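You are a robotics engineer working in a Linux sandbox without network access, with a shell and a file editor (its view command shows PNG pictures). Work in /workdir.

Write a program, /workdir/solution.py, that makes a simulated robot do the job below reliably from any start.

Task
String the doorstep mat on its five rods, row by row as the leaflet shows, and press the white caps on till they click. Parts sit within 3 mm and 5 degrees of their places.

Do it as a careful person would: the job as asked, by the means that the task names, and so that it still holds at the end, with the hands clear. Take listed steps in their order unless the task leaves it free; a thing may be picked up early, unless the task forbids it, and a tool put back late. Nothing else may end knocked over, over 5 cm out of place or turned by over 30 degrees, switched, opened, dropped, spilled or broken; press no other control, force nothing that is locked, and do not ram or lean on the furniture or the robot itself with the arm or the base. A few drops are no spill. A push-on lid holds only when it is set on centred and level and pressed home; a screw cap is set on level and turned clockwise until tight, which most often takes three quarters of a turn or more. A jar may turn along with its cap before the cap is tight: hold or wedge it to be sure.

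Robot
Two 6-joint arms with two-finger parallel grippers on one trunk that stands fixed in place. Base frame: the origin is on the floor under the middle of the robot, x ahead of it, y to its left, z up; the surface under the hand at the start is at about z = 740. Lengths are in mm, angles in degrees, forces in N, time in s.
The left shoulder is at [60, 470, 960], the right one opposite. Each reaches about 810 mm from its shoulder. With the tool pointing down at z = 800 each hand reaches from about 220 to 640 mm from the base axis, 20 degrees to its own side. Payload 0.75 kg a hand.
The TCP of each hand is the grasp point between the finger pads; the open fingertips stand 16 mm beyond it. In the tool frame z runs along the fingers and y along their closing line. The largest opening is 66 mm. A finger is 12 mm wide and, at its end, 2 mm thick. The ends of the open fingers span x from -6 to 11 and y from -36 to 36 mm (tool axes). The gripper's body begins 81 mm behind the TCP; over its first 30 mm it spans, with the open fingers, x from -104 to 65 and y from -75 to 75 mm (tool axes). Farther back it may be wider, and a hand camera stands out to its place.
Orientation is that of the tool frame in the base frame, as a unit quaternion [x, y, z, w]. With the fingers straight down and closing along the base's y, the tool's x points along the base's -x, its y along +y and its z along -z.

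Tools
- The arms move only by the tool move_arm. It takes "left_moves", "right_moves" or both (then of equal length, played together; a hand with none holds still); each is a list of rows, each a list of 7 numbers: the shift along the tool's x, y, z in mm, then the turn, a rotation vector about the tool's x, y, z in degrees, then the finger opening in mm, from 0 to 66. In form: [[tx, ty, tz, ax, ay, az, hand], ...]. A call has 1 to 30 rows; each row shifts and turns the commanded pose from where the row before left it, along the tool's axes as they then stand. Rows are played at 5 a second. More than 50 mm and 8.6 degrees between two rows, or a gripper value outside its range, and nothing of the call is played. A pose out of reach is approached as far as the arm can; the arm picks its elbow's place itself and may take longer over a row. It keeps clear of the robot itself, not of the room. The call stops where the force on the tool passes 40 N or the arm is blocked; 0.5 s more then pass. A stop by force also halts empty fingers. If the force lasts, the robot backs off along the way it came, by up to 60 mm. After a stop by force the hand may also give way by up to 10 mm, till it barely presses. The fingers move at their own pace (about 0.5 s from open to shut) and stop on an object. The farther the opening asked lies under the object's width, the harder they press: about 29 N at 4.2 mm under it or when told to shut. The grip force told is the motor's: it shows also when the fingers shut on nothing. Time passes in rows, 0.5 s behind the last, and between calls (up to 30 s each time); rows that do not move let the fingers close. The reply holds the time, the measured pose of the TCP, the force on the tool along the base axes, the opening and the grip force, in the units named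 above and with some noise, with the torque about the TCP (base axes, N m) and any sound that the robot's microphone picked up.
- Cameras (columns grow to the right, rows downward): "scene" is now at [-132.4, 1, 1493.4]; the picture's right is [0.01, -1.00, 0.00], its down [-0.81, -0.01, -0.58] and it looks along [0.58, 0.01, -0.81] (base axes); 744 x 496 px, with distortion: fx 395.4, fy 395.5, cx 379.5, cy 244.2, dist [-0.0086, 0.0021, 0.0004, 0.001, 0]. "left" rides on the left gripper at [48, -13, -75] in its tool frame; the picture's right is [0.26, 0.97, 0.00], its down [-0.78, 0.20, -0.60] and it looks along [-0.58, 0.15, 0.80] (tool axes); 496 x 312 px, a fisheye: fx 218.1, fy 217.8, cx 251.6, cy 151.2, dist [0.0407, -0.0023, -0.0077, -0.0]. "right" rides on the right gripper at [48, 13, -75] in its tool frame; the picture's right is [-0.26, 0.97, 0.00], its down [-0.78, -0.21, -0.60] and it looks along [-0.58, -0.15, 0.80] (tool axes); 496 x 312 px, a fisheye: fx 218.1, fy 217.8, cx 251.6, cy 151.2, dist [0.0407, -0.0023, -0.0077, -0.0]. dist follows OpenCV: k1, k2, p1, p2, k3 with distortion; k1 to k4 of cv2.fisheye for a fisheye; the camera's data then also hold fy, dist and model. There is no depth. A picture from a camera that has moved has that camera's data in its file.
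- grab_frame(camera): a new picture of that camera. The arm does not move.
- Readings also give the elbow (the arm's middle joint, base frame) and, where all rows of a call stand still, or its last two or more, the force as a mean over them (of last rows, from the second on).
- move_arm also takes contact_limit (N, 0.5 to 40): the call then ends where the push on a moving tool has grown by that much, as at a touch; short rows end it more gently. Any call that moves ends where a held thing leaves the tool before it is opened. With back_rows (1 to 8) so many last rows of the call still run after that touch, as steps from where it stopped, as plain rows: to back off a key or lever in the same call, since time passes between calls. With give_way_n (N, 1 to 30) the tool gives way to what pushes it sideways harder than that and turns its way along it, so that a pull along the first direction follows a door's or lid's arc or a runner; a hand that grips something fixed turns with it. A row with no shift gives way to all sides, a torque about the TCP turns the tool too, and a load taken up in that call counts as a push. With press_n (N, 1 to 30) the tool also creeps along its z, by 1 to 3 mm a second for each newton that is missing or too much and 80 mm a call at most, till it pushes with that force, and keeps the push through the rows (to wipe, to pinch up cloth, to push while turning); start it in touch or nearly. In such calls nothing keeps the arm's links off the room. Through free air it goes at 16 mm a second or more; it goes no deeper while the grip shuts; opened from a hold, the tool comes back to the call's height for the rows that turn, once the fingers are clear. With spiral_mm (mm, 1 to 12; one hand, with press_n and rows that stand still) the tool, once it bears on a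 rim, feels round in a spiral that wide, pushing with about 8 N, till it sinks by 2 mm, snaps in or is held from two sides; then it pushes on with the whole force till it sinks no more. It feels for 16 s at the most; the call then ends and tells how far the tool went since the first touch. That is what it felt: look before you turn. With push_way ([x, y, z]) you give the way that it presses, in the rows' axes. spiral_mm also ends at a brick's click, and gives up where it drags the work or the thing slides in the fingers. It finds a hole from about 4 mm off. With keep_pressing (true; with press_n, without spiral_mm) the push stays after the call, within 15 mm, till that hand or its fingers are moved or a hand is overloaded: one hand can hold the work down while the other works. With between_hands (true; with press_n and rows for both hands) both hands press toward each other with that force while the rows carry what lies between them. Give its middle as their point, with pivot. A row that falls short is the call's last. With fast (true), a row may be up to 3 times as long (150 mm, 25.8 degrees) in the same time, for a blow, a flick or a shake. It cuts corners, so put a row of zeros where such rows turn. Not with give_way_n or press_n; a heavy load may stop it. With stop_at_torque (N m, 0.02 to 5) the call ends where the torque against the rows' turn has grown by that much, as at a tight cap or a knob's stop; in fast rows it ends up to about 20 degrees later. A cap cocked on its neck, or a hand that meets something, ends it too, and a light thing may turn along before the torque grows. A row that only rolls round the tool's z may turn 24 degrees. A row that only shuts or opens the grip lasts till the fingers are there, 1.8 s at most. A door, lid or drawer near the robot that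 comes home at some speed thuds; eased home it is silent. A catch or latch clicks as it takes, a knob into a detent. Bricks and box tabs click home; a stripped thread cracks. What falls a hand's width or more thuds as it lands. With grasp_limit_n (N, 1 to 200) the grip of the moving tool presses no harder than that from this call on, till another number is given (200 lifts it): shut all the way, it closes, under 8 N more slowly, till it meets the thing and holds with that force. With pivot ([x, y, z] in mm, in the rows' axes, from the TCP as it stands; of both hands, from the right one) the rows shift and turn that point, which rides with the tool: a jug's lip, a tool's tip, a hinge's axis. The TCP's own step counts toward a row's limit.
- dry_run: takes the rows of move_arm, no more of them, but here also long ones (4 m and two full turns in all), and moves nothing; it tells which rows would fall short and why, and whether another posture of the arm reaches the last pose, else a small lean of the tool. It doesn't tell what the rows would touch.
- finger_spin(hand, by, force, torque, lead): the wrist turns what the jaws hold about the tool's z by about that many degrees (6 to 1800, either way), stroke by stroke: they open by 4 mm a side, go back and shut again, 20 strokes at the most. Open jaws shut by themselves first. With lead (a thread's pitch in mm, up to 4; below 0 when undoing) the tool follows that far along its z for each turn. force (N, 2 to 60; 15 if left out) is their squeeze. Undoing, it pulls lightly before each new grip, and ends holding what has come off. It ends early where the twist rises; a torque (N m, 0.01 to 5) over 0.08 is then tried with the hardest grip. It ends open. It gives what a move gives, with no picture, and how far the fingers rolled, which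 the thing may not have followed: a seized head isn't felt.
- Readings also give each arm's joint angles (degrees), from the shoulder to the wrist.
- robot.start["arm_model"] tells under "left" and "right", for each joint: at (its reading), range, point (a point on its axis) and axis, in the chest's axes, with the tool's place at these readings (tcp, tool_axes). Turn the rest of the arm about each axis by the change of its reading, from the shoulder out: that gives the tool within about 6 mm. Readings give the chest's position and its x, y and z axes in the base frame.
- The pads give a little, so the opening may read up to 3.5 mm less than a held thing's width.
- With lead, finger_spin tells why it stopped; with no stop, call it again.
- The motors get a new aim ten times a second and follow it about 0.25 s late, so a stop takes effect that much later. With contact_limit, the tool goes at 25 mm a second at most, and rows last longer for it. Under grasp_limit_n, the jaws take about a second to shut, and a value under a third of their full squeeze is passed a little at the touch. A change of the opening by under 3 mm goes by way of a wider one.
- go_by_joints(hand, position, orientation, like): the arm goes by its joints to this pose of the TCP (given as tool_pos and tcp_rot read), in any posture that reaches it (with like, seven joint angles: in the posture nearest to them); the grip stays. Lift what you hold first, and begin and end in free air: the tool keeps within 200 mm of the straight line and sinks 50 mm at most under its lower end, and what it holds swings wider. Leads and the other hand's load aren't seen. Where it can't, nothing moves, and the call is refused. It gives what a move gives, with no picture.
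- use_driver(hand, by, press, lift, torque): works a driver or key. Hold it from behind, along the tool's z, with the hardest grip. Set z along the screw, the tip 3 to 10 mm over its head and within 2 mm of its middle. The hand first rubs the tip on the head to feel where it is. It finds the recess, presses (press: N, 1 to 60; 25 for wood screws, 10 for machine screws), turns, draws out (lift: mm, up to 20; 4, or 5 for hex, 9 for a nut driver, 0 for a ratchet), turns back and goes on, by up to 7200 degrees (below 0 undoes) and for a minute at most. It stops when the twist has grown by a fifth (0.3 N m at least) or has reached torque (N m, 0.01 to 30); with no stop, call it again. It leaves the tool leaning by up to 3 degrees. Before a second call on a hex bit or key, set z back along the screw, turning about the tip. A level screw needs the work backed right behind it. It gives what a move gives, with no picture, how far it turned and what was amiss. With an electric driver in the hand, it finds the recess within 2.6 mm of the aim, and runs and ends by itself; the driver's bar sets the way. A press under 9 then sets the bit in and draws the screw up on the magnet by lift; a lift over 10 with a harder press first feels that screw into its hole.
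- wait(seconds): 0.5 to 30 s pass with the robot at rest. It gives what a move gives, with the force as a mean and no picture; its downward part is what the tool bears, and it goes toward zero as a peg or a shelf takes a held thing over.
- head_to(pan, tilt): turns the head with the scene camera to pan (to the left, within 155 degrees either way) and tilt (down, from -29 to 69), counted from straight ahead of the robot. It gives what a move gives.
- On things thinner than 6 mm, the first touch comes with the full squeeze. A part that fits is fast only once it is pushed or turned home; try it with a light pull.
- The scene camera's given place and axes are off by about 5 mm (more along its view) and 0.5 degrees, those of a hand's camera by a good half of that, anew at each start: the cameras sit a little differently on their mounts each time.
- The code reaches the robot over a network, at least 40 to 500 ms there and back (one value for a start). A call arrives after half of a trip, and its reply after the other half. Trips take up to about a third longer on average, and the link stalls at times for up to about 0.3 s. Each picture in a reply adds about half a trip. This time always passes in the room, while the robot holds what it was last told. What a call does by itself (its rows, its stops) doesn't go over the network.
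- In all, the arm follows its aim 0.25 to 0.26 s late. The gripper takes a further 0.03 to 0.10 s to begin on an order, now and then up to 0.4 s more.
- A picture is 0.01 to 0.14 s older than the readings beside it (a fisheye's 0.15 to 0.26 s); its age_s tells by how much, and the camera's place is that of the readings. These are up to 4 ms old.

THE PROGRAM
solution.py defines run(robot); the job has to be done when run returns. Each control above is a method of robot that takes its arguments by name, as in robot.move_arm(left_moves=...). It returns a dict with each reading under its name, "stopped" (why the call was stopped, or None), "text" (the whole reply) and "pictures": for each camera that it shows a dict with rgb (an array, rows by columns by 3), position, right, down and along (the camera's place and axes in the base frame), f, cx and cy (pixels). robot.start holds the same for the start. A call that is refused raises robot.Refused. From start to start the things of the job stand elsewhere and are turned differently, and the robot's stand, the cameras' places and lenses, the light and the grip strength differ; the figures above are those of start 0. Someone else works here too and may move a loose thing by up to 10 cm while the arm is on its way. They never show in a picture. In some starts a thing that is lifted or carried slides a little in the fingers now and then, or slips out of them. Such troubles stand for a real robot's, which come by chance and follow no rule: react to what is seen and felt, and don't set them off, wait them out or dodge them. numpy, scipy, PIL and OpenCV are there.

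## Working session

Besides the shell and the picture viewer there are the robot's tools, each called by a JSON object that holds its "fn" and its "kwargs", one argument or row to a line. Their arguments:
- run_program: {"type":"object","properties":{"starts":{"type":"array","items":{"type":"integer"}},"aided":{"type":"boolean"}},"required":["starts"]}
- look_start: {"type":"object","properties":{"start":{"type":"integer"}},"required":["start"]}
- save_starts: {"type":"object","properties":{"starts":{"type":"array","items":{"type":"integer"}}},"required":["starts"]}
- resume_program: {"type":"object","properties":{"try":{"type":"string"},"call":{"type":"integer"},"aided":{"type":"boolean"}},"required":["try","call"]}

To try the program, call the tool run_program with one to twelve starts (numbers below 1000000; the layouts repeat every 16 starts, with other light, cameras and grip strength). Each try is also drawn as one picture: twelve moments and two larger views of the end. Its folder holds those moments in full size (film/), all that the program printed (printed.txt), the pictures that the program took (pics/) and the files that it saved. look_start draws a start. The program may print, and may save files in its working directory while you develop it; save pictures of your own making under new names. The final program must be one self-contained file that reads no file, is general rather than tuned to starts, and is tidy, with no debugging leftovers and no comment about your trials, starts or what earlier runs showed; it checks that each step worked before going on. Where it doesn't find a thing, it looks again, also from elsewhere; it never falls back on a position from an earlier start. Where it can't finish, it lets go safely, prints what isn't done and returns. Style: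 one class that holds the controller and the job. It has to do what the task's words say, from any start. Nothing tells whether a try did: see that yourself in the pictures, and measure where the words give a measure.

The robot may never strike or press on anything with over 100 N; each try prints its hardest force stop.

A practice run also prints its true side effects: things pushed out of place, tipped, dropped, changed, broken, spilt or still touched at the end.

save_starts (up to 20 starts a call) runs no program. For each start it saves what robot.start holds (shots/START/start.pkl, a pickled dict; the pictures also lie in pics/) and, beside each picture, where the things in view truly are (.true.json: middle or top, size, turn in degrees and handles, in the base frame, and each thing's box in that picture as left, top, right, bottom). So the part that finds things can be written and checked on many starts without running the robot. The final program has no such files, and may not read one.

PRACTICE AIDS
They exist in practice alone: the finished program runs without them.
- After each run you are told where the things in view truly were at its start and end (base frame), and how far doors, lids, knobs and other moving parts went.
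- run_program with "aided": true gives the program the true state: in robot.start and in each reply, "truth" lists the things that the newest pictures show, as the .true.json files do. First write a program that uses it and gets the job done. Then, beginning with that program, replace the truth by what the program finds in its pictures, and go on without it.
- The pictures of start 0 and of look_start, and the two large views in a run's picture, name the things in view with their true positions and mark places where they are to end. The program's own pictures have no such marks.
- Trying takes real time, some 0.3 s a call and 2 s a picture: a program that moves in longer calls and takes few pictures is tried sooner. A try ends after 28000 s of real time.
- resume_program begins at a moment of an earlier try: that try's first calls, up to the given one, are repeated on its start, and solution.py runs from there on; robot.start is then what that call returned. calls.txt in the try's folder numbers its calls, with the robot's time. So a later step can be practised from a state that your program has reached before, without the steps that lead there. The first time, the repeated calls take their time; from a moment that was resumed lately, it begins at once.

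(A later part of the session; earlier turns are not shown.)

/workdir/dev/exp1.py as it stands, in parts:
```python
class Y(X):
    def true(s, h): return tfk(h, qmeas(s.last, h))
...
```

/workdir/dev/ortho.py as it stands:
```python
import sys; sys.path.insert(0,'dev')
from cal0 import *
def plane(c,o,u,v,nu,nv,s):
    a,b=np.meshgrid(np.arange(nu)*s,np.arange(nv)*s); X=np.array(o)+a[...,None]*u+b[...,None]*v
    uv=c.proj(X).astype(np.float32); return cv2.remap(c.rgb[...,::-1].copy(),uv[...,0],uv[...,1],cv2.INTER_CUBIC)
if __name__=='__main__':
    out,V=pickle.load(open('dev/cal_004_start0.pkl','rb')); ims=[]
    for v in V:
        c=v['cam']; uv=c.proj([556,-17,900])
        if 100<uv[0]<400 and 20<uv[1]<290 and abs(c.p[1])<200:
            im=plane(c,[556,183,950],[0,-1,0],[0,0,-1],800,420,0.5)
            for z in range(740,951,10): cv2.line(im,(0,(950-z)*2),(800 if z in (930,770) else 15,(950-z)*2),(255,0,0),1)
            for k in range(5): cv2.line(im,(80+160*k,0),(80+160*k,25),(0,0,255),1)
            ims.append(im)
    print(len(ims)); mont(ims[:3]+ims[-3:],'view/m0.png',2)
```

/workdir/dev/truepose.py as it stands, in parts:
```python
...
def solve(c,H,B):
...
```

```bash
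cd /workdir; cat dev/truepose.py dev/cal0.py dev/geo.py dev/geo2.py
```

```text
import sys; sys.path.insert(0,'dev')
from kin import *
from cam import *
from mont import mont
from scipy.optimize import least_squares
from scipy import ndimage as ndi
np.set_printoptions(precision=2,suppress=True,linewidth=150)
def landmarks(L):
    seen={}
    for l in L:
        for t in l[2].get('truth',[]): seen[(t['name'],tuple(t['centre']))]=t
    H=[];K=[]
    for t in seen.values():
        n=t['name']; c=np.array(t['centre']); c[2]=t['foot_top_z'][1]; u=Rz(t['yaw'])[:,0]
        if t['tilt']: continue
        o={'black mat link':[-40,40],'red mat link':[-40,40],'round spacer':[0],'long edge strip':[-160,-80,0,80,160]}.get(n,[])
        for a in o: H.append(c+a*u); K.append(n[:2])
        if n.startswith('mat') or n.startswith('lea'): print(t)
    return np.array(H),K
def blobs(rgb):
    g=cv2.GaussianBlur(rgb.astype(np.float32),(0,0),0.8).max(2)
    cl=cv2.morphologyEx(g,cv2.MORPH_CLOSE,cv2.getStructuringElement(cv2.MORPH_ELLIPSE,(17,17)))
    out=[]
    mn=(g==cv2.erode(g,np.ones((7,7))))&(g<0.72*cl)&(cl>35)
    a=np.linspace(0,2*np.pi,16,endpoint=False)
    for y,x in zip(*np.nonzero(mn)):
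        best=0
        for r in (3,4,5.5,7,9,11):
            v=ndi.map_coordinates(g,[y+r*np.sin(a),x+r*np.cos(a)],order=1).min()
            if v>best*1.08: best=v; rb=r
        if best>30 and g[y,x]<0.7*best:
            R=int(rb+1); Y,X=np.mgrid[y-R:y+R+1,x-R:x+R+1]
            if Y.min()<0 or X.min()<0 or Y.max()>=g.shape[0] or X.max()>=g.shape[1]: continue
            w=np.clip(g[y,x]+0.75*(best-g[y,x])-g[Y,X],0,0.5*(best-g[y,x]))*(np.hypot(Y-y,X-x)<=rb)
            out.append([(w*X).sum()/w.sum(),(w*Y).sum()/w.sum()])
    return np.array(out).reshape(-1,2)
def solve(c,H,B):
    if len(B)<4: return None
    rb=c.rayc(B); Xc=(H-c.p)@c.R; rh=Xc/np.linalg.norm(Xc,axis=1,keepdims=True); best=(0,None)
    for i,j in zip(*np.nonzero(rh@rb.T>np.cos(np.radians(9)))):
      for roll in (-4,-2,0,2,4):
        Q=(Rot.from_rotvec(rb[j]*np.radians(roll))*Rot.from_rotvec(np.cross(rh[i],rb[j]))).as_matrix()
        d=np.linalg.norm((rh@Q.T)[:,None]-rb[None],axis=2).min(1)*218
        sc=np.exp(-d**2/50).sum()
        if sc>best[0]: best=(sc,Q)
    if best[1] is None: return None
    x=np.r_[0,0,0,Rot.from_matrix(best[1]).as_rotvec()]
    f=lambda x:c.pc(Rot.from_rotvec(x[3:]).apply(Xc-x[:3]))
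    for th in (10,6,4,3):
        D=np.linalg.norm(f(x)[:,None]-B[None],axis=2); i=np.nonzero(D.min(1)<th)[0]; j=D.argmin(1)[i]
        if len(i)<4: return None
        x=least_squares(lambda x:np.r_[(f(x)[i]-B[j]).ravel(),x[:3]/20],x,loss='soft_l1').x
    return i,B[j],c.p+c.R@x[:3],c.R@Rot.from_rotvec(x[3:]).as_matrix().T,np.std(f(x)[i]-B[j])
if __name__=='__main__':
  for run in sys.argv[1:]:
    L=pickle.load(open('runs/%s/log.pkl'%run,'rb')); H,K=landmarks(L); V=[]; ims=[]; prev={}; cur={}
    for n,k,r,cm in L:
        if 'left_tool_pos' in r:
            last=r
            for h in ('left','right'):
                if n=='start' or h+'_moves' in k: prev[h]=cur.get(h); cur[h]=qread(r,h)
        if n=='grab_frame' and k['camera']!='scene':
            h=k['camera']; c=Cam(r['pictures'][h]); B=blobs(c.rgb); s=solve(c,H,B)
            im=c.rgb[...,::-1].copy()
            for b in B: cv2.circle(im,tuple(np.int32(b)),6,(255,0,0),1)
            for b in c.proj(H): cv2.circle(im,tuple(np.int32(b)),2,(255,0,255),-1)
            if s is not None:
                for b in s[1]: cv2.circle(im,tuple(np.int32(b)),8,(0,255,0),1)
                V.append(dict(h=h,cam=c,idx=s[0],uv=s[1],p=s[2],R=s[3],res=s[4],tool=pose_of(last,h),q=qread(last,h),dq=cur[h]-prev[h]))
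            ims.append(im)
    print(run,len(V),np.median([v['res'] for v in V]),np.median([len(v['idx']) for v in V]))
    pickle.dump((H,K,V),open('dev/tp_%s.pkl'%run,'wb'))
    mont(ims[::10],'view/m0.png',3,1)
import sys; sys.path.insert(0,'dev')
from fitmodel import *
def truefk(h,q,x):
    g=grav(h,q)
    p,R=fk(h,q+x[:6]+np.r_[0,x[17:21]*g[1:5],0])
    B=Rot.from_rotvec([x[15],x[16],0],degrees=True).as_matrix()
    return SH[h]+x[12:15]+B@(p-SH[h]),B@R
def qof(h,tool,q):
    for _ in range(2):
        p,R=fk(h,q); J=jac(h,q)*np.pi/180; W=np.r_[[1/0.08]*3,[1/0.0007]*3]
        e=np.r_[tool[0]-p,Rot.from_matrix(tool[1]@R.T).as_rotvec()]
        q=q+np.linalg.lstsq(np.vstack([J*W[:,None],np.eye(6)/0.1]),np.r_[e*W,np.zeros(6)],rcond=None)[0]
    return q
def truecam(v,x):
    c=v['cam']; p0,R0=v['tool']; p,R=truefk(v['h'],v['q2'],x)
    return p+R@(v['mp']+x[6:9]),R@Rot.from_rotvec(x[9:12],degrees=True).as_matrix()@v['mR']
SIG=np.r_[2,1,1,4,4,4,3,3,4,.3,.3,.3,6,6,3,.7,.7,.05,.1,.2,.2]
def cal(run):
    H,K,V=pickle.load(open('dev/tp_%s.pkl'%run,'rb')); out={}
    for h in ('left','right'):
        A=[v for v in V if v['h']==h]
        mp=np.array([v['tool'][1].T@(v['cam'].p-v['tool'][0]) for v in A]); mR=Rot.from_matrix([v['tool'][1].T@v['cam'].R for v in A])
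        print('mount',mp.mean(0),mp.std(0),(mR*mR.mean().inv()).as_rotvec(degrees=True).std(0))
        d=np.array([v['tool'][1].T@(fk(h,v['q'])[0]-v['tool'][0]) for v in A]); print('fk-read tool',d.mean(0),d.std(0))
        d=np.array([(fk(h,v['q'])[0]-v['tool'][0]) for v in A]); print('fk-read',d.mean(0),d.std(0))
        for mode in (0,1,2):
            for v in A:
                v['mp']=mp.mean(0); v['mR']=mR.mean().as_matrix(); Rt=v['cam'].R@v['mR'].T
                v['q2']=[v['q'],qof(h,v['tool'],v['q']),qof(h,(v['cam'].p-Rt@v['mp'],Rt),v['q'])][mode]
            W=[v for v in A if v['res']<0.6 and len(v['idx'])>4]
            def res(x,prior=True):
                Hh=H+np.c_[x[21:].reshape(-1,2),np.zeros(len(H))]; o=[]
                for v in W:
                    p,R=truecam(v,x); o.append((v['cam'].pc((Hh[v['idx']]-p)@R)-v['uv']).ravel())
                return np.concatenate(o+([x[:21]/SIG*0.2,x[21:]*0.7] if prior else []))
            x=np.zeros(21+2*len(H))
            for it in range(10):
                r=res(x)
                if it in (0,1,3): Jm=np.array([(res(x+1e-3*e)-r)/1e-3 for e in np.eye(len(x))]).T
                w=1/(1+(r/max(0.5,4*0.5**it))**2) if it else np.ones(len(r)); w[-len(x):]=1
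                x-=np.linalg.solve(Jm.T@(Jm*w[:,None]),Jm.T@(w*r))
            print(h,mode,'%.3f'%(1.48*np.median(abs(res(x,False)))),x[:21])
        out[h]=x[:21]
    for v in V: v['p'],v['R']=truecam(v,out[v['h']])
    for v in V: v['cam'].p,v['cam'].R=v['p'],v['R']
    pickle.dump((out,V),open('dev/cal_%s.pkl'%run,'wb'))
if __name__=='__main__':
    for run in sys.argv[1:]: cal(run)
import sys; sys.path.insert(0,'dev')
from ortho import *
exec(open('dev/known0.py').read())
def views(run):
    L=pickle.load(open('runs/%s/log.pkl'%run,'rb')); V=[]
    for i,(n,k,r,cm) in enumerate(L):
        if 'left_tool_pos' in r: last=r
        if n=='grab_frame' and k['camera']!='scene':
            h=k['camera']; c=Cam(r['pictures'][h]); p0,R0=pose_of(last,h); p,R=tfk(h,qmeas(last,h)); x=CAL[h]
            c.p=p+R@(R0.T@(c.p-p0)+x[6:9]); c.R=R@Rot.from_rotvec(x[9:12],degrees=True).as_matrix()@R0.T@c.R
            V.append((h,c,last,i))
    return V
def grid(im,u0,v0,s,du=1,dv=1,step=20):
    for a in range(0,im.shape[1],int(step/s)):
        im[::4,a]=(0,255,255); cv2.putText(im,'%d'%(u0+du*a*s),(a,10),0,0.35,(0,0,255))
    for a in range(0,im.shape[0],int(step/s)):
        im[a,::4]=(0,255,255); cv2.putText(im,'%d'%(v0+dv*a*s),(0,a),0,0.35,(0,0,255))
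    return im
if __name__=='__main__':
    V=[v for v in views('005_start0') if v[0]=='right']; ims=[]
    for k,ax in ((2,0),(4,1)):
        h,c,last,_=V[k]; p,R=tfk('left',qmeas(last,'left'))
        im=plane(c,p-R[:,ax]*120-R[:,2]*240,R[:,ax],R[:,2],720,840,1/3)
        ims.append(grid((255*(im/255)**0.6).astype(np.uint8),-120,-240,1/3))
    mont(ims,'view/m0.png',2)
    out,V=pickle.load(open('dev/cal_004_start0.pkl','rb'))
    L=pickle.load(open('runs/004_start0/log.pkl','rb')); c=Cam(L[3][2]['pictures']['scene']); H,K=landmarks(L); B=blobs(cv2.resize(c.rgb,None,fx=2,fy=2,interpolation=cv2.INTER_CUBIC))/2-0.25
    s=solve(c,H,B); print(len(s[0]),s[2]-c.p,s[4]); c.p,c.R=s[2],s[3]
    f=lambda u,v:[(u+.5)/2.2-.5,(v+.5)/2.2-.5]
    print('board',[c.hit(f(*a),749) for a in ((517,268),(1199,276),(1327,635),(391,622))])
    print('table',[c.hit(f(*a),740) for a in ((470,175),(1248,184),(1467,652),(257,632))])
    print('leaf',[c.hit(f(*a),749) for a in ((684,371),(1030,375))],[[c.hit(f(*a),z) for a in ((668,96),(1057,99))] for z in (1020,1040,1060)])
    print('jig',[c.hit(f(*a),749) for a in ((690,456),(1025,460))],[c.hit(f(*a),768) for a in ((688,446),(1026,450),(696,398),(1018,402))])
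    print('robot deck',[c.hit(f(*a),z) for a in ((118,691),(1570,716)) for z in (833,)])
    for v in V:
        pass
import sys; sys.path.insert(0,'dev')
from geo import *
V={i:(h,c,l) for h,c,l,i in views('003_start0')}; W={i:(h,c,l) for h,c,l,i in views('006_start0')}
ims=[]
def top(c,p,yaw,w=60,hh=20,s=0.1):
    u=Rz(yaw)[:,0]; v=-Rz(yaw)[:,1]
    im=plane(c,np.array(p)-u*w-v*hh,u,v,int(2*w/s),int(2*hh/s),s); return grid((255*(im/255)**0.7).astype(np.uint8),-w,-hh,s,step=5)
a=top(V[31][1],[357,-45,779],119); b=top(V[18][1],[345,262,779],-40); c=top(V[31][1],[481-80*np.cos(np.radians(88)),13-80-40,771],88)
cv2.imwrite('view/m0.png',np.vstack([a,b,c]))
cr=lambda c,p,r=40:cv2.getRectSubPix(c.rgb[...,::-1].copy(),(2*r,2*r),tuple(map(float,p)))[::-1,::-1]
mont([cr(V[26][1],V[26][1].proj([441,-391,758])),cr(W[80][1],W[80][1].proj([441,-391,758])),cr(W[84][1],W[80][1].proj([441,-391,758]))],'view/m1.png',3,6)
```

```bash
cd /workdir; sed -i 's/for i,(n,k,r,cm) in enumerate(L)/for i,(n,k,r,*_) in enumerate(L)/' dev/geo.py; cat dev/ortho.py dev/mont.py dev/show.py; rm view/*; python dev/geo2.py; ls view; tail -40 solution.py
```

```text
import sys; sys.path.insert(0,'dev')
from cal0 import *
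def plane(c,o,u,v,nu,nv,s):
    a,b=np.meshgrid(np.arange(nu)*s,np.arange(nv)*s); X=np.array(o)+a[...,None]*u+b[...,None]*v
    uv=c.proj(X).astype(np.float32); return cv2.remap(c.rgb[...,::-1].copy(),uv[...,0],uv[...,1],cv2.INTER_CUBIC)
if __name__=='__main__':
    out,V=pickle.load(open('dev/cal_004_start0.pkl','rb')); ims=[]
    for v in V:
        c=v['cam']; uv=c.proj([556,-17,900])
        if 100<uv[0]<400 and 20<uv[1]<290 and abs(c.p[1])<200:
            im=plane(c,[556,183,950],[0,-1,0],[0,0,-1],800,420,0.5)
            for z in range(740,951,10): cv2.line(im,(0,(950-z)*2),(800 if z in (930,770) else 15,(950-z)*2),(255,0,0),1)
            for k in range(5): cv2.line(im,(80+160*k,0),(80+160*k,25),(0,0,255),1)
            ims.append(im)
    print(len(ims)); mont(ims[:3]+ims[-3:],'view/m0.png',2)
import sys, cv2, numpy as np
def mont(files, out, cols=2, scale=1.0, crop=None):
    ims=[]
    for f in files:
        im=cv2.imread(f) if isinstance(f,str) else f
        if crop: im=im[crop[1]:crop[3],crop[0]:crop[2]]
        im=cv2.resize(im,None,fx=scale,fy=scale,interpolation=cv2.INTER_CUBIC)
        ims.append(im)
    h=max(i.shape[0] for i in ims); w=max(i.shape[1] for i in ims)
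    rows=(len(ims)+cols-1)//cols
    M=np.zeros((rows*h,cols*w,3),np.uint8)
    for k,im in enumerate(ims):
        M[(k//cols)*h:(k//cols)*h+im.shape[0],(k%cols)*w:(k%cols)*w+im.shape[1]]=im
    cv2.imwrite(out,M)
import sys,pickle; sys.path.insert(0,'dev')
from mont import *
def show(run,idx,cols=3,scale=1.2,out='view/m0.png'):
    L=pickle.load(open('runs/%s/log.pkl'%run,'rb')); ims=[]
    for i in idx:
        c=L[i][1]['camera']; im=L[i][2]['pictures'][c]['rgb'][...,::-1]
        im=(im[::-1,::-1] if c!='scene' else im[20:332,130:626]).copy(); cv2.putText(im,'%d %s'%(i,c),(5,15),0,0.5,(0,255,255)); ims.append(im)
    mont(ims,out,cols,scale)
m0.png
m1.png
        h = 'left'
        x.goq('right', tik('right', [440, -10, 950], G(30, 40)))
        for c, yaw, yc, zc in (([392, 174, 766], -12, 103, 0), ([345, 262, 766], -40, 103, 30)):
            R = G(yaw, 35); c = np.array(c, float)
            x.goq(h, tik(h, c + [0, 0, 200], R), g=50)
            x.line(h, c + [0, 0, 60], R); x.pic(h)
            x.down(h, c, R, [35, 20, 0], step=8); x.pic(h)
            x.grasp(h, 0); x.pic(h)
            p, Rt = x.true(h); off = Rt.T @ (c - [0, 0, 2] - p); Ro = Rt.T @ Rz(yaw)
            say('in hand', off, Rot.from_matrix(Ro).as_euler('yxz', degrees=True))
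            off[1] = 0
            x.line(h, c + [0, 0, 240], R); x.pic(h)
            R = G(-90, 35); t = np.array([556, yc, 934 + 15]) - R @ off
            x.goq(h, tik(h, t + [0, 0, 40], R))
            x.down(h, t, R, [25, 15, 8, 4], step=5); x.pic(h); x.pic('right')
            for z in (-4, -12, -25):
                x.down(h, t, R, [z], step=4); x.pic('right')
            x.pic(h)
            if not zc:
                x.down(h, t, R, [-50, -80], step=8); x.pic('right'); x.pic(h)
            x.grasp(h, 40); x.pic('right'); x.pic(h); x.pic('scene')
            x.line(h, t + [0, 0, 40], R); x.pic('right')
            x.goq(h, tik(h, [400, 200, 1020], R))
        h = 'right'
        x.goq(h, tik(h, [400, -300, 1000], G(30, 30)))
        x.goq('left', tik('left', [420, 0, 950], G(-55, 45)), g=66)
        R = G(15, 20); c = np.array([441, -391, 767.])
        x.goq(h, tik(h, c + [0, 0, 60], R), g=40); x.pic(h)
        x.down(h, c, R, [35, 20, 8, 0], step=8); x.pic(h)
        x.grasp(h, 0); x.pic(h)
        p, Rt = x.true(h); off = Rt.T @ (c - [0, 0, 9] - p); say('in hand', off); off[1] = 0
        x.line(h, c + [0, 0, 240], R); x.pic(h)
        R = G(35, 20); t = np.array([556, -177, 934 + 9]) - R @ off
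        x.goq(h, tik(h, t + [0, 0, 40], R))
        x.down(h, t, R, [25, 15, 8, 4], step=5); x.pic(h); x.pic('left')
        for z in (-4, -8, -12, -16, -20):
            x.down(h, t, R, [z], step=2); x.pic('left')
        x.pic(h); x.grasp(h, 40); x.line(h, t + [0, 0, 40], R); x.pic('left'); x.pic(h)
    finally:
        x.save()
```

View /workdir/view/m0.png

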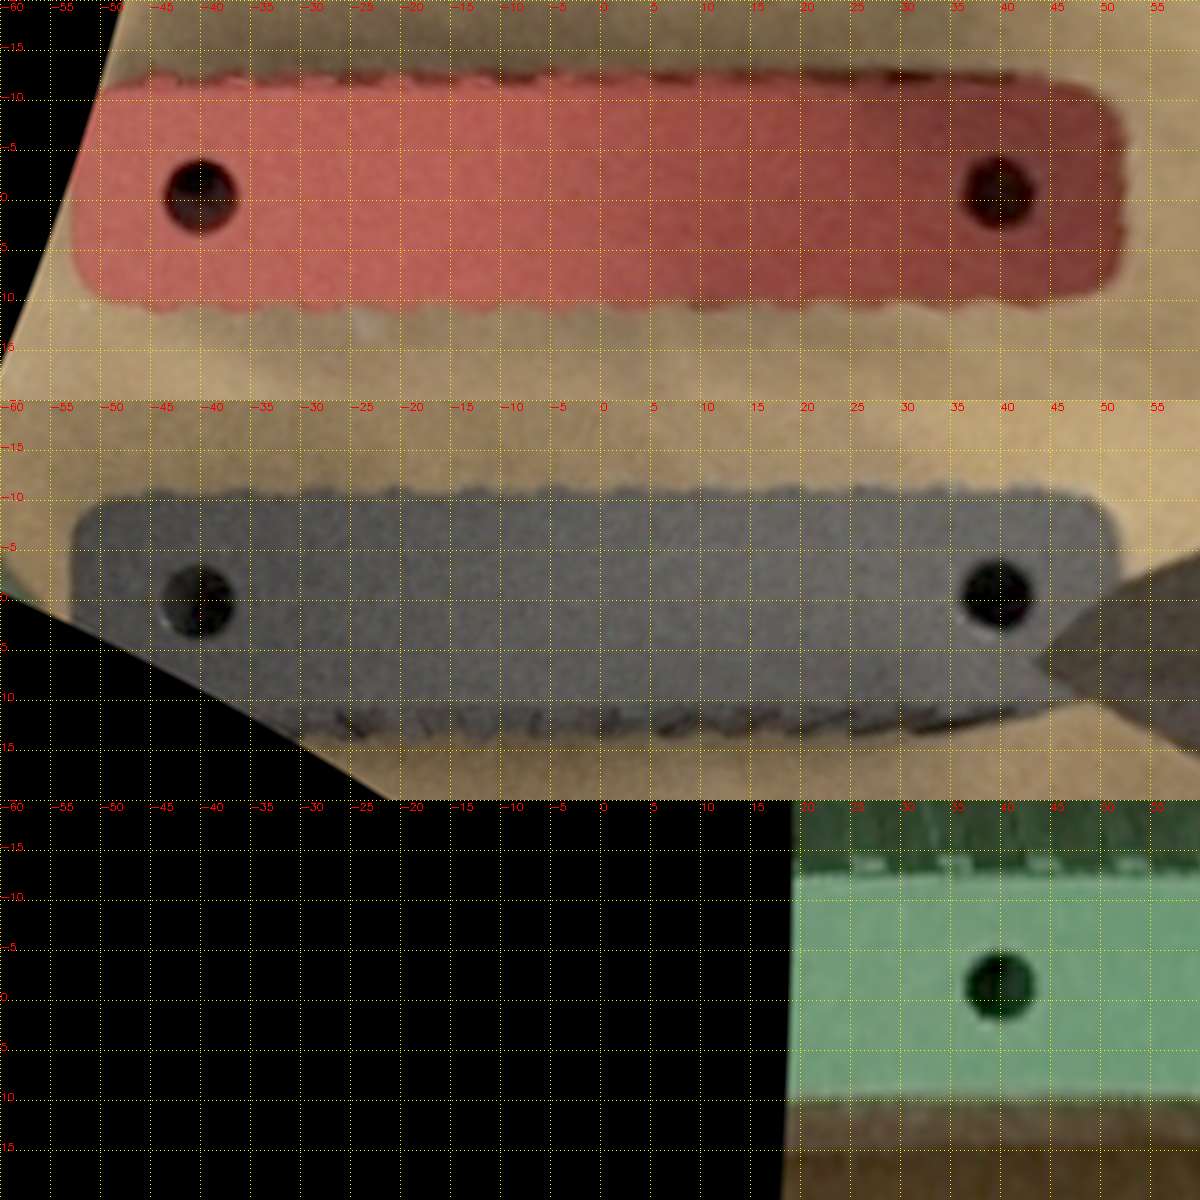

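View /workdir/view/m1.png

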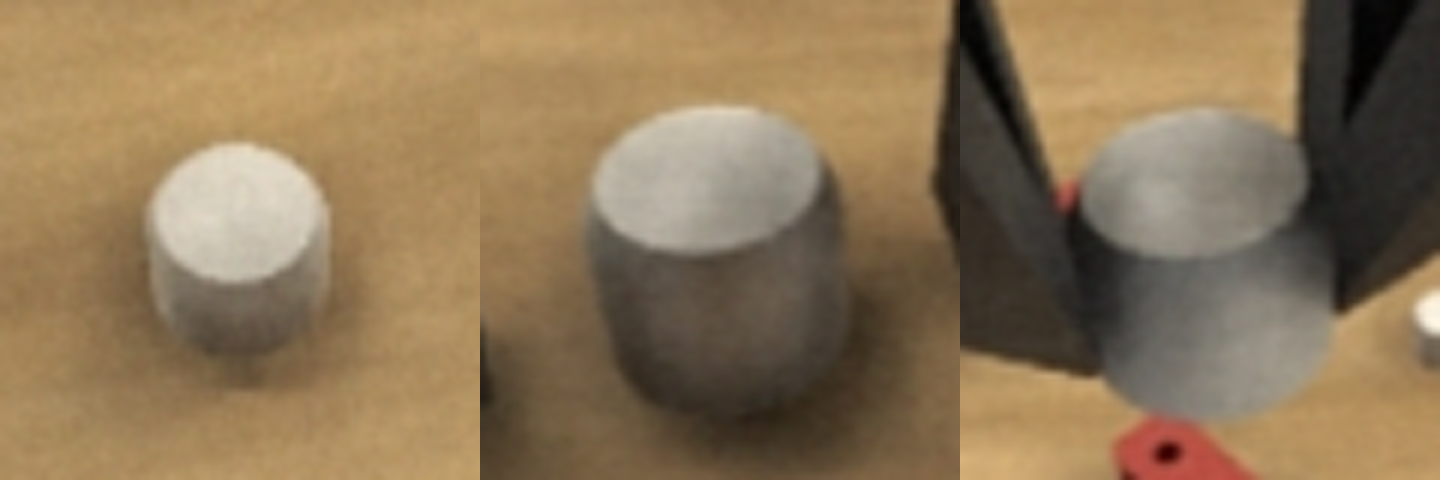

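View /workdir/start0/pics/000_scene.png

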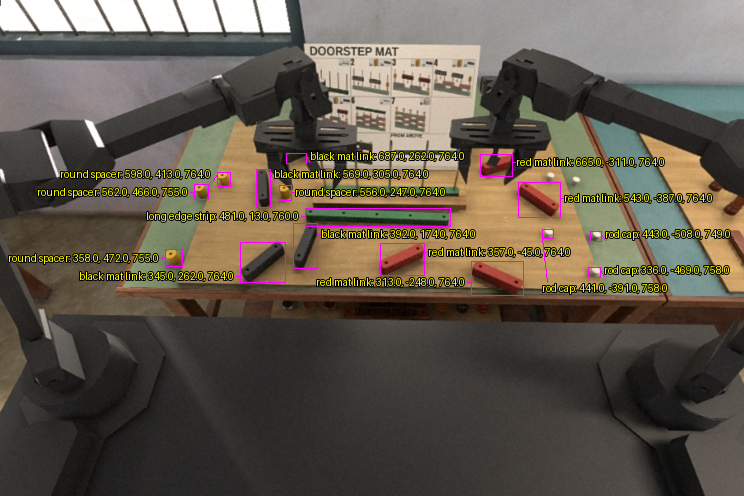

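```bash
cd /workdir; grep -n -i -E "heard|thud" runs/006_start0/log.txt | cut -c1-250; cat > dev/lay.py <<'E'
import json,glob
for s in range(16):
    seen={}
    for f in glob.glob('shots/%d/pics/*.true.json'%s):
        d=json.load(open(f)); d=d if isinstance(d,list) else d.get('things',d)
        for t in d: seen[(t['name'],tuple(t.get('centre',t.get('top'))))]=t
    o=[]
    for (n,c),t in sorted(seen.items()):
        k={'black mat link':'B','red mat link':'R','round spacer':'S','long edge strip':'G','rod cap':'C','mat edge with rods':'J'}.get(n)
        if k: o.append('%s%d,%d%s%s'%(k,c[0],c[1],'/%d'%t['yaw'] if k in 'BRGJ' else '','t%d'%t['tilt'] if t['tilt'] else ''))
    print(s,' '.join(o))
E
python dev/lay.py
```

```text
100:98 right t 147.2 cmd [ 555.6 -182.4  923.2] err [ 4.   2.1 15.9] [ 0.9 -1.4 -0.1] F [6.1, 1.9, 15.1] w 18.2 28.9 None ['heard: snap']
0 B345,262/-40 B392,174/-12 B569,305/13 B687,262/-53 G481,13/88 R313,-248/-118 R357,-45/119 R543,-387/42 R665,-311/-67 C336,-469 C441,-391 C443,-508 S358,472 S556,247 S562,466 S598,413
1 B317,414/-60 B486,463/48t9 B488,205/-89 B531,298/95 G434,110/93 R348,-236/86 R476,-197/144 R511,-496/-95t8 R614,-179/88 C334,-386 C473,-311 C527,-343 S351,178 S575,446 S680,303 S681,237
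2 B427,289/-95 B494,431/-7 B563,233/-105 B678,363/77 G396,-17/-90 R300,-436/-77 R305,-161/90 R398,-292/-117 R648,-282/180 C311,-293 C392,-436 C475,-453 S326,158 S364,357 S480,484 S562,329
3 B349,488/-171 B394,257/178 B551,441/-162 B633,292/-95 G413,-69/67 R303,-366/91 R436,-302/-90 R451,-499/34t9 R669,-446/-76 C401,-256 C440,-404 C476,-407 S377,156 S421,169 S442,322 S498,145
4 B352,414/-88 B444,511/38t10 B612,348/-100 B736,323/-70 G403,75/-109 R363,-313/82 R435,-231/-99 R527,-157/93 R666,-262/13 C507,-384 C512,-512 C548,-344 S363,303 S484,315 S525,225 S548,532
5 B416,268/38 B547,195/12 B608,82/90 B657,277/-30 G396,-17/-90 R330,-41/-85 R455,-162/-83 R481,-427/140 R689,-315/123 C361,-316 C407,-447 C412,-541 S365,439 S467,112 S567,284 S648,359
6 B322,435/-122 B334,195/115 B432,623/-7 B605,479/-78 G396,183/-90 R304,-103/84 R377,-275/-16 R442,-102/18 R567,-191/98 C285,-242t90 C372,-156 C416,-199 S440,443 S469,378 S472,258 S577,580
7 B387,572/149t9 B476,338/37 B617,119/-80 B636,343/-159 G396,83/-90 R318,-222/78 R494,-399/-110t7 R506,-202/-90 R622,-412/-9t90 C380,-281 C416,-235 C490,-293 S333,371 S391,356 S400,465 S487,489
8 B329,217/59 B389,444/-31 B396,89/-95 B645,310/74 G344,-196/101 R458,-127/-58 R506,-302/-90 R601,-500/-30t10 R630,-372/-178 C394,-452 C416,-407 C438,-463 S321,314 S348,65 S416,368 S486,174
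9 B401,241/-159 B441,73/-90 B485,140/86 B630,390/104 G372,-1/87 R462,-440/156t14 R547,-286/-19 R571,-409/-97 R645,-318/75 C358,-287 C395,-341 C476,-357 S310,475 S570,479 S635,276 S642,482
10 B464,-21/-53 B488,114/-90 B517,481/-5t90 B674,371/-29 G331,32/82 R344,-360/-107 R452,-181/-116 R524,-481/151 R649,-486/52t10 C285,-341t32 C425,-347 C450,-283 S348,352 S444,91 S452,278 S469,338
11 B322,-16/62 B395,429/161 B494,312/-15 B628,445/-157 G443,62/-91 R345,-241/-119 R453,-235/74 R506,-302/-90 R671,-310/3 C285,-483t90 C363,-370 C453,-471 S323,280 S356,190 S392,272 S646,335
12 B389,465/177 B539,394/-13 B557,504/69t9 B673,354/-62 G346,82/94 R328,-206/65 R478,-80/89 R648,-421/168 R665,-320/170 C316,-302 C393,-233 C455,-353 S353,389 S367,338 S429,235 S442,126
13 B443,327/76 B449,232/13 B626,458/-94t8 B687,280/95 G440,-38/-94 R338,-25/-79 R483,-308/3 R608,-330/2 R616,-491/115t9 C398,-367 C449,-454 C476,-407 S304,149 S344,441 S462,524 S506,443
14 B316,282/105 B372,434/120 B480,289/11 B633,230/-166 G329,-23/85 R343,-289/-90 R425,-331/88 R467,-275/87 R637,-361/149 C302,-312 C387,-466 C457,-413 S272,110 S477,445 S548,419 S599,352
15 B366,268/-90 B369,408/-64 B520,372/-111 B617,340/-93 G396,-17/-90 R345,-327/-90 R354,-151/-89 R472,-134/-96 R498,-337/-42 C285,-404t34 C349,-463 C395,-355 S316,104 S414,494 S464,417 S687,260
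```

```bash
cd /workdir; df -h . | tail -1; ls runs/004_start0/pics | wc -l; ls runs/004_start0/pics | head -8; du -sh runs/004_start0/*; grep true runs/006_start0/log.txt | cut -c1-150 | head -32; python - <<'E'
import json,glob
for s in (6,10,11,15,7,14):
    seen={}
    for f in glob.glob('shots/%d/pics/*.true.json'%s):
        d=json.load(open(f)); d=d if isinstance(d,list) else d.get('things',d)
        for t in d:
            if t['tilt']>20 or t['centre'][0]<290 or 'board' in t['name']: seen[t['name']]={k:v for k,v in t.items() if k!='box'}
    print(s,list(seen.values()))
E
```

```text
/dev/vda        252G  1.9G   80G   3% /
188
000_left.json
000_left.png
000_right.json
000_right.png
000_scene.json
000_scene.png
004_scene.json
004_scene.png
4.0K	runs/004_start0/calls.txt
2.8M	runs/004_start0/film
1.4M	runs/004_start0/film.png
44M	runs/004_start0/log.pkl
25M	runs/004_start0/pics
12K	runs/004_start0/printed.txt
8.0K	runs/004_start0/solution.py
    true [393.4 170.3 835.6] e [ 1.4 -3.7  9.6] [-0.8 -0.4 -0.1] dq [-0.09 -1.15 -0.47 -1.84  0.21  1.93]
    true [392.4 175.4 800.2] e [ 0.4  1.4 -0.8] [ 0.1 -0.1  0.3] dq [-0.02 -1.04 -0.38 -1.4   0.37  1.32]
    true [392.3 173.5 786.5] e [ 0.3 -0.5  0.5] [-0.3 -0.2 -0.1] dq [ 0.03 -1.1  -0.22 -0.19  0.16  0.17]
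    true [392.7 172.9 771. ] e [ 0.7 -1.1  5. ] [ 0.4 -0.5 -1.1] dq [ 0.01 -1.86 -0.1  -0.53  0.17  1.91]
    true [390.2 176.3 991.3] e [ -1.8   2.3 -14.7] [1.3 1.2 0.1] dq [ 0.04  1.1   1.07  0.04 -0.39 -0.25]
    true [557.  102.2 982.4] e [ 1.  -0.5  4.8] [-0.2 -0.5 -0.5] dq [-0.08 -0.3  -0.57  0.1   0.6  -0.08]
    true [556.5 103.  962.1] e [ 0.5  0.4 -5.5] [0.1 0.6 0.2] dq [ 0.02  0.01 -0.49 -0.08  0.51 -0.1 ]
    true [556.6 103.2 954.2] e [ 0.6  0.5 -6.5] [0.2 0.5 0.2] dq [ 0.1   0.04 -0.3  -0.18  0.29 -0.04]
    true [556.4 103.3 950.1] e [ 0.4  0.6 -6.5] [0.3 0.5 0.2] dq [ 0.17  0.06 -0.18 -0.18  0.17 -0.09]
    true [554.9 102.3 944.3] e [-1.1 -0.4 -4.3] [ 0.2  0.5 -0.2] dq [ 0.11 -0.05 -0.27 -0.21  0.43 -0.06]
    true [556.1 102.1 935.5] e [ 0.1 -0.6 -5.1] [0.4 0.3 0.1] dq [-0.    0.1  -0.53  0.03  0.43 -0.3 ]
    true [555.1 101.5 924.9] e [-0.9 -1.2 -2.8] [ 0.1  0.3 -0.3] dq [-0.11 -0.01 -0.95  0.01  0.8  -0.27]
    true [554.8 102.3 899.5] e [-1.2 -0.4 -3.1] [ 0.1  0.2 -0.1] dq [-0.2  -0.36 -0.66 -0.05  0.65 -0.1 ]
    true [554.9 102.4 870.9] e [-1.1 -0.3 -1.7] [ 0.1  0.2 -0.1] dq [-0.26 -0.39 -0.54 -0.1   0.69 -0.08]
    true [556.5 102.7 975.9] e [  0.5   0.  -16.7] [0.6 1.7 0.1] dq [ 0.08  1.63 -0.04 -0.2   0.15 -0.18]
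    true [344.  259.1 854.7] e [-1.  -2.9 28.7] [0.4 0.5 0.1] dq [  -0.76   -6.14   -1.65   99.49   -3.41 -100.41]
    true [343.7 261.4 851.4] e [-1.3 -0.6 50.4] [0.9 0.6 0.3] dq [  -1.37  -17.75   -3.43 -148.14  -13.09  146.29]
    true [219.8 271.7 794.5] e [-125.2    9.7    8.5] [  7.3  32.6 -14.1] dq [ -3.32 -25.85  -3.59 -20.15   1.49  21.16]
    true [301.4 210.  776.6] e [-43.6 -52.   10.6] [-12.5  10.7  -5.6] dq [ -5.91 -26.36  -4.05  15.3    7.35 -18.68]
    true [ 296.9  299.5 1156.7] e [-48.1  37.5 150.7] [-26.8 -18.8  -4.4] dq [ 20.25 -26.89   3.7  -43.93   7.09  38.75]
    true [525.8  28.6 983.9] e [-30.2 -67.1  17.8] [ 4.9 -8.5 -5.8] dq [ -2.25 -25.96  -8.02  -9.13   2.35   2.17]
    true [537.   77.8 927.1] e [-19.  -17.9 -29. ] [-2.1  5.6 -2.7] dq [ -3.28 -22.72  -7.51 -13.98   3.62   3.79]
    true [556.5  97.6 940.8] e [ 0.5  1.9 -8.3] [-0.7  1.1 -0.1] dq [ -2.76 -22.05  -6.91 -15.3    3.46   4.74]
    true [558.8 100.5 944.5] e [ 2.8  4.7 -0.5] [ 0.  -0.   0.3] dq [ -2.24 -22.11  -6.68 -15.34   3.44   5.07]
    true [555.7  94.6 940.3] e [-0.3 -1.1  3.3] [ 0.1 -0.4  0. ] dq [ -2.44 -22.38  -6.87 -14.97   3.44   4.75]
    true [552.7  93.8 930.9] e [-3.3 -1.9  1.8] [ 0.  -0.2 -0.5] dq [ -2.77 -22.95  -6.16 -14.92   3.24   5.05]
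    true [555.3  91.6 932.9] e [-0.7 -4.1 16.8] [-0.8 -1.4 -0.8] dq [ -3.08 -24.02  -7.12 -14.95   3.88   5.19]
    true [ 489.2  142.2 1270.7] e [-66.8  46.5 289.6] [-25.5 -18.6  -3.5] dq [  6.58 -26.62   2.48 -18.85   0.79   6.47]
    true [ 441.5 -390.5  800.7] e [ 0.5  0.5 -1.3] [ 0.1  0.1 -0. ] dq [ 0.22 -0.73 -0.28  1.89  0.28 -1.62]
    true [ 440.4 -390.8  787.2] e [-0.6  0.2  0.2] [ 0.1  0.2 -0.2] dq [ 0.22 -0.8  -0.25  2.19  0.46 -1.67]
    true [ 440.9 -390.9  774.7] e [-0.1  0.1 -0.3] [0.1 0.  0. ] dq [ 0.19 -0.76 -0.24  2.64  0.44 -2.12]
    true [ 440.9 -391.1  767.7] e [-0.1 -0.1  0.7] [ 0.  -0.1 -0. ] dq [ 0.16 -0.91 -0.16  2.83  0.45 -2.32]
6 [{'name': 'rod cap', 'centre': [285.0, -242.0, 750.0], 'size': [20.0, 20.0, 18.0], 'yaw': -88.0, 'tilt': 90, 'foot_top_z': [736.0, 764.0]}]
10 [{'name': 'black mat link', 'centre': [517.0, 481.0, 752.0], 'size': [106.0, 24.0, 30.0], 'yaw': -5.0, 'tilt': 90, 'foot_top_z': [740.0, 764.0]}, {'name': 'rod cap', 'centre': [285.0, -341.0, 753.0], 'size': [20.0, 20.0, 18.0], 'yaw': -12.0, 'tilt': 32, 'foot_top_z': [739.0, 766.0]}]
11 [{'name': 'rod cap', 'centre': [285.0, -483.0, 750.0], 'size': [20.0, 20.0, 18.0], 'yaw': 120.0, 'tilt': 90, 'foot_top_z': [738.0, 762.0]}]
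15 [{'name': 'rod cap', 'centre': [285.0, -404.0, 753.0], 'size': [20.0, 20.0, 18.0], 'yaw': 64.0, 'tilt': 34, 'foot_top_z': [738.0, 767.0]}]
7 [{'name': 'red mat link', 'centre': [622.0, -412.0, 752.0], 'size': [106.0, 24.0, 30.0], 'yaw': -9.0, 'tilt': 90, 'foot_top_z': [740.0, 764.0]}]
14 [{'name': 'round spacer', 'centre': [272.0, 110.0, 764.0], 'size': [24.0, 24.0, 30.0], 'yaw': -76.0, 'tilt': 0, 'foot_top_z': [749.0, 779.0]}]
```

```bash
cd /workdir; mkdir -p dev/src; cat > dev/src/1_head.py <<'E'
"""Strings the doorstep mat on its five rods and presses the caps on.

Lengths are in mm, angles in degrees, poses are 4 x 4 matrices in the base frame.
"""
from itertools import product
from types import SimpleNamespace as Record

import cv2
import numpy as np
from numpy.linalg import inv, norm
from scipy import ndimage
from scipy.spatial import ConvexHull
from scipy.spatial.transform import Rotation

X, Y, Z = np.eye(3)


# ---------------------------------------------------------------- poses

def shift(x=0.0, y=0.0, z=0.0):
    pose = np.eye(4)
    pose[:3, 3] = x, y, z
    return pose


def turn(axis, angle):
    """A turn about the axis 'x', 'y' or 'z'."""
    i, j = {'x': (1, 2), 'y': (2, 0), 'z': (0, 1)}[axis]
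    cos, sin = np.cos(np.radians(angle)), np.sin(np.radians(angle))
    pose = np.eye(4)
    pose[i, i], pose[i, j], pose[j, i], pose[j, j] = cos, -sin, sin, cos
    return pose


def nudge(pose, step):
    """The pose shifted by step[:3] and turned on the spot by the rotation vector step[3:]."""
    moved = shift(*(pose[:3, 3] + step[:3]))
    moved[:3, :3] = cv2.Rodrigues(np.radians(step[3:]))[0] @ pose[:3, :3]
    return moved


def step_between(start, end):
    """The step for which nudge(start, step) is end."""
    spin = Rotation.from_matrix(end[:3, :3] @ start[:3, :3].T).as_rotvec(degrees=True)
    return np.r_[end[:3, 3] - start[:3, 3], spin]


def carry(pose, points):
    return points @ pose[:3, :3].T + pose[:3, 3]


def unit(vectors):
    return vectors / (norm(vectors, axis=-1, keepdims=True) + 1e-12)


def pointing(yaw, lean):
    """The tool pointing down, its tip swung by lean toward the heading yaw, its camera beneath."""
    return turn('z', yaw) @ turn('y', 180 - lean)


# ---------------------------------------------------------------- arms

JOINT_AXES = 'zyyzyz'
JOINT_PLACES = [shift(), shift(), shift(59.55, 0, 300), shift(z=300), shift(), shift(z=199.8)]
JOINT_RANGE = np.array([[-120, -85, 20, -165, 16, -168], [120, 66, 165, 165, 112, 168]])

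# What sets an arm's true pose apart from its readings, and how large that usually is: the
# joints' zeros, their sag, the stand of the shoulder and the seat of the hand's camera.
ZERO, SAG, STAND, SEAT = (slice(i, i + 6) for i in (0, 6, 12, 18))
ARM_SPREAD = np.array([2, 1, 1, 4, 4, 4] + [0.01, 0.5, 0.5, 1, 1, 0.01]
                      + [8, 8, 6, 0.8, 0.8, 0.01] + [3, 3, 4, 0.4, 0.4, 0.4])
HEAD_SPREAD = np.array([8, 8, 8, 0.7, 0.7, 0.7])
NO_ERROR = np.zeros(len(ARM_SPREAD))


def chain(base, joints):
    """The frames behind the six joints; the last is the tool's."""
    frames = []
    for place, axis, angle in zip(JOINT_PLACES, JOINT_AXES, joints):
        base = base @ place @ turn(axis, angle)
        frames.append(base)
    return np.array(frames)


def jacobian(frames, point):
    """The step of a point on the hand for one degree of each joint."""
    axes = frames[range(6), :3, ['xyz'.index(axis) for axis in JOINT_AXES]]
    return np.vstack([np.radians(np.cross(axes, point - frames[:, :3, 3])).T, axes.T])


def joint_errors(joints, error):
    frames = chain(np.eye(4), joints)
    levers = -np.degrees(jacobian(frames, carry(frames[-1], -110 * Z))[2]) / 1000
    return error[ZERO] + error[SAG] * levers


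def arm_frames(arm, joints, error):
    return chain(nudge(arm.shoulder, error[STAND]), joints + joint_errors(joints, error))


def solve_joints(arm, tool, error):
    """The joint readings at which the tool is at this pose, or as near it as the arm is long."""
    tool = inv(nudge(arm.shoulder, error[STAND])) @ tool
    x, y, z = carry(tool, -JOINT_PLACES[5][:3, 3])
    upper, fore = norm(JOINT_PLACES[2][:3, 3]), JOINT_PLACES[3][2, 3]
    crook = np.arctan2(JOINT_PLACES[2][0, 3], JOINT_PLACES[2][2, 3])
    bend = np.arccos(np.clip((x * x + y * y + z * z - upper ** 2 - fore ** 2) / (2 * upper * fore), -1, 1))
    rise = np.arctan2(fore * np.sin(bend), upper + fore * np.cos(bend))
    joints = np.degrees([np.arctan2(y, x), np.arctan2(np.hypot(x, y), z) - rise - crook, bend + crook])
    wrist = (turn('z', joints[0]) @ turn('y', joints[1] + joints[2])).T @ tool
    joints = np.r_[joints, np.degrees([np.arctan2(wrist[1, 2], wrist[0, 2]),
                                       np.arccos(np.clip(wrist[2, 2], -1, 1)),
                                       np.arctan2(wrist[2, 1], -wrist[2, 0])])]
    return joints - joint_errors(joints - error[ZERO], error)


def reach(arm, tool):
    """The joint readings for this true pose of the tool, or None if it is out of range."""
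    joints = solve_joints(arm, tool, arm.error)
    return joints if np.all((JOINT_RANGE[0] < joints) & (joints < JOINT_RANGE[1])) else None


def sharpen(arm, joints, tool):
    """Joint readings refined by the tool pose that was read with them."""
    frames = chain(arm.shoulder, joints)
    weight = 1 / np.array([0.1, 0.1, 0.1, 0.06, 0.06, 0.06])
    slope = jacobian(frames, tool[:3, 3]) * weight[:, None]
    miss = step_between(frames[-1], tool) * weight
    return joints + np.linalg.solve(slope.T @ slope + np.eye(6) / 0.06 ** 2, slope.T @ miss)

E
cat > dev/lib.py <<'E'
import glob,json,pickle,sys,os
for f in sorted(glob.glob('/workdir/dev/src/*.py')): exec(compile(open(f).read(),f,'exec'))
sys.path.insert(0,'/workdir/dev')
from mont import mont
np.set_printoptions(precision=2,suppress=True,linewidth=170)
SHORT={'black mat link':'black','red mat link':'red','round spacer':'spacer','long edge strip':'strip','rod cap':'cap'}
def shot_truth(s):
    seen={}
    for f in glob.glob('/workdir/shots/%d/pics/*.true.json'%s):
        d=json.load(open(f)); d=d if isinstance(d,list) else d.get('things',d)
        for t in d: seen[(t['name'],tuple(t['centre']))]=t
    return list(seen.values())
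E
cat > dev/design.py <<'E'
from lib import *
rng=np.random.default_rng(0)
arm=Record(shoulder=shift(60,470,960),error=NO_ERROR)
M=np.eye(4); M[:3,:3]=Rotation.from_matrix(np.array([[.26,.97,0],[-.78,.2,-.6],[-.58,.15,.8]]).T).as_matrix(); M[:3,3]=48,-13,-75
def holes(s,sg):
    H=[]
    for t in shot_truth(s):
        o={'black':[-40,40],'red':[-40,40],'spacer':[0],'strip':[-160,-80,0,80,160]}.get(SHORT.get(t['name']),[])
        for a in o: H.append((np.r_[t['centre'][:2],t['foot_top_z'][1]]+a*turn('z',t['yaw'])[:3,0])*[1,sg,1])
    return np.array(H)
LAY=[holes(s,sg) for s,sg in ((0,1),(1,-1),(4,1),(6,-1),(7,1),(9,-1),(13,1),(14,-1))]
def cam(q,e): return arm_frames(arm,q,e)[-1]@nudge(M,e[SEAT])
def G(q,f=cam):
    c=f(q,NO_ERROR); return c,np.array([step_between(c,f(q,e*0.01))/0.01 for e in np.eye(24)]).T
C=[]
while len(C)<500:
    v=(rng.integers(25,60)*10,rng.integers(10,56)*10,rng.integers(88,106)*10,rng.integers(-18,18)*10,rng.integers(-2,5)*10)
    if v[0]>430 and v[2]<1020: continue
    if v[0]<330 and v[2]<920: continue
    if v[0]>400 and v[2]<920: continue
    T=shift(*v[:3])@pointing(*v[3:]); q=reach(arm,T)
    if q is None or q[4]<25 or q[4]>105 or abs(q[5])>150 or abs(q[3])>110 or q[2]<30: continue
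    c,g=G(q); I=[]
    for H in LAY:
        J=[]
        for i,h in enumerate(H):
            p=carry(inv(c),h); d=norm(p); th=np.arccos(p[2]/d); uv=p[:2]/norm(p[:2])*th*218
            if d>400 or abs(uv[0])>220 or abs(uv[1])>130 or (c[2,3]-h[2])/d<0.45 or (uv[1]<35 and 30<abs(uv[0])<170): continue
            r=unit(h-c[:3,3]); a=unit(np.cross(r,X)); 
            for n in (a,np.cross(r,a)):
                row=np.zeros(24+2*len(H)); row[:24]=-np.r_[n,np.radians(np.cross(h-c[:3,3],n))]@g; row[24+2*i:26+2*i]=n[:2]; J.append(row*218/d/0.25)
        J=np.array(J).reshape(-1,24+2*len(H)); I.append(J.T@J*(len(J)>=6))
    C.append((v,q,I))
TT=[]
for v in ((556,103,950,-90,35),(556,40,950,-90,42),(350,200,770,60,35),(450,400,770,-100,35),(620,300,770,-20,35),(400,0,770,-120,30)):
    q=reach(arm,shift(*v[:3])@pointing(*v[3:]))
    if q is not None: TT.append(G(q,lambda q,e:arm_frames(arm,q,e)[-1])[1])
TT=np.vstack(TT); print(len(TT))
A=[np.diag(np.r_[1/ARM_SPREAD**2,[1.]*(2*len(H))]) for H in LAY]
def cost(A): return np.mean([np.trace(TT@inv(a)[:24,:24]@TT.T) for a in A])/len(TT)*6
for k in range(12):
    cs=[cost([a+i for a,i in zip(A,c[2])]) for c in C]; b=int(np.argmin(cs)); c=C.pop(b); A=[a+i for a,i in zip(A,c[2])]
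    print(tuple(map(int,c[0])),c[1].round(),np.sqrt(cs[b]).round(2),[int((np.diag(i)[24:]>0).sum()/2) for i in c[2]])
E
cd dev; time python design.py
```

```text
30
(380, 220, 880, -30, -10) [-37.  23.  94.  -1.  73.  -7.] 8.68 [14, 7, 8, 6, 8, 13, 11, 4]
(410, 240, 920, -50, -20) [-36.  29.  78.   5.  93.  14.] 5.81 [10, 7, 6, 6, 4, 6, 8, 4]
(350, 230, 950, -20, -20) [-37.  19.  88.  -6.  92. -16.] 3.84 [8, 7, 4, 5, 4, 5, 7, 4]
(370, 360, 880, -30, -10) [-21.  11. 113.   2.  66.   9.] 2.69 [8, 5, 9, 5, 10, 7, 8, 7]
(410, 270, 950, -30, 0) [-30.  11.  97.  -0.  72.   0.] 2.06 [3, 4, 4, 4, 3, 3, 4, 3]
(390, 110, 880, -140, -20) [-55.  33.  79.  21.  71.  77.] 1.71 [6, 4, 6, 6, 4, 8, 5, 3]
(340, 310, 880, -90, -10) [-35.   7. 118.   9.  61.  50.] 1.52 [10, 7, 8, 7, 5, 8, 6, 7]
(360, 260, 890, -90, 10) [-30.   7. 116. -11.  52.  66.] 1.37 [6, 4, 3, 4, 4, 5, 0, 0]
(250, 130, 930, 20, 0) [-61.  10. 102.   0.  68. -81.] 1.26 [5, 3, 4, 4, 5, 4, 6, 5]
(420, 400, 940, -90, 30) [  5.   7. 111. -32.  69. 108.] 1.18 [3, 0, 4, 0, 3, 0, 3, 3]
(430, 130, 930, -10, 0) [-43.  32.  69.   0.  79. -33.] 1.12 [4, 5, 3, 4, 5, 5, 3, 0]
(400, 530, 890, -130, 0) [ 10.   6. 116.  -0.  57. 140.] 1.08 [6, 0, 6, 0, 8, 4, 6, 6]
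real	0m10.035s
user	0m9.891s
sys	0m0.201s
```

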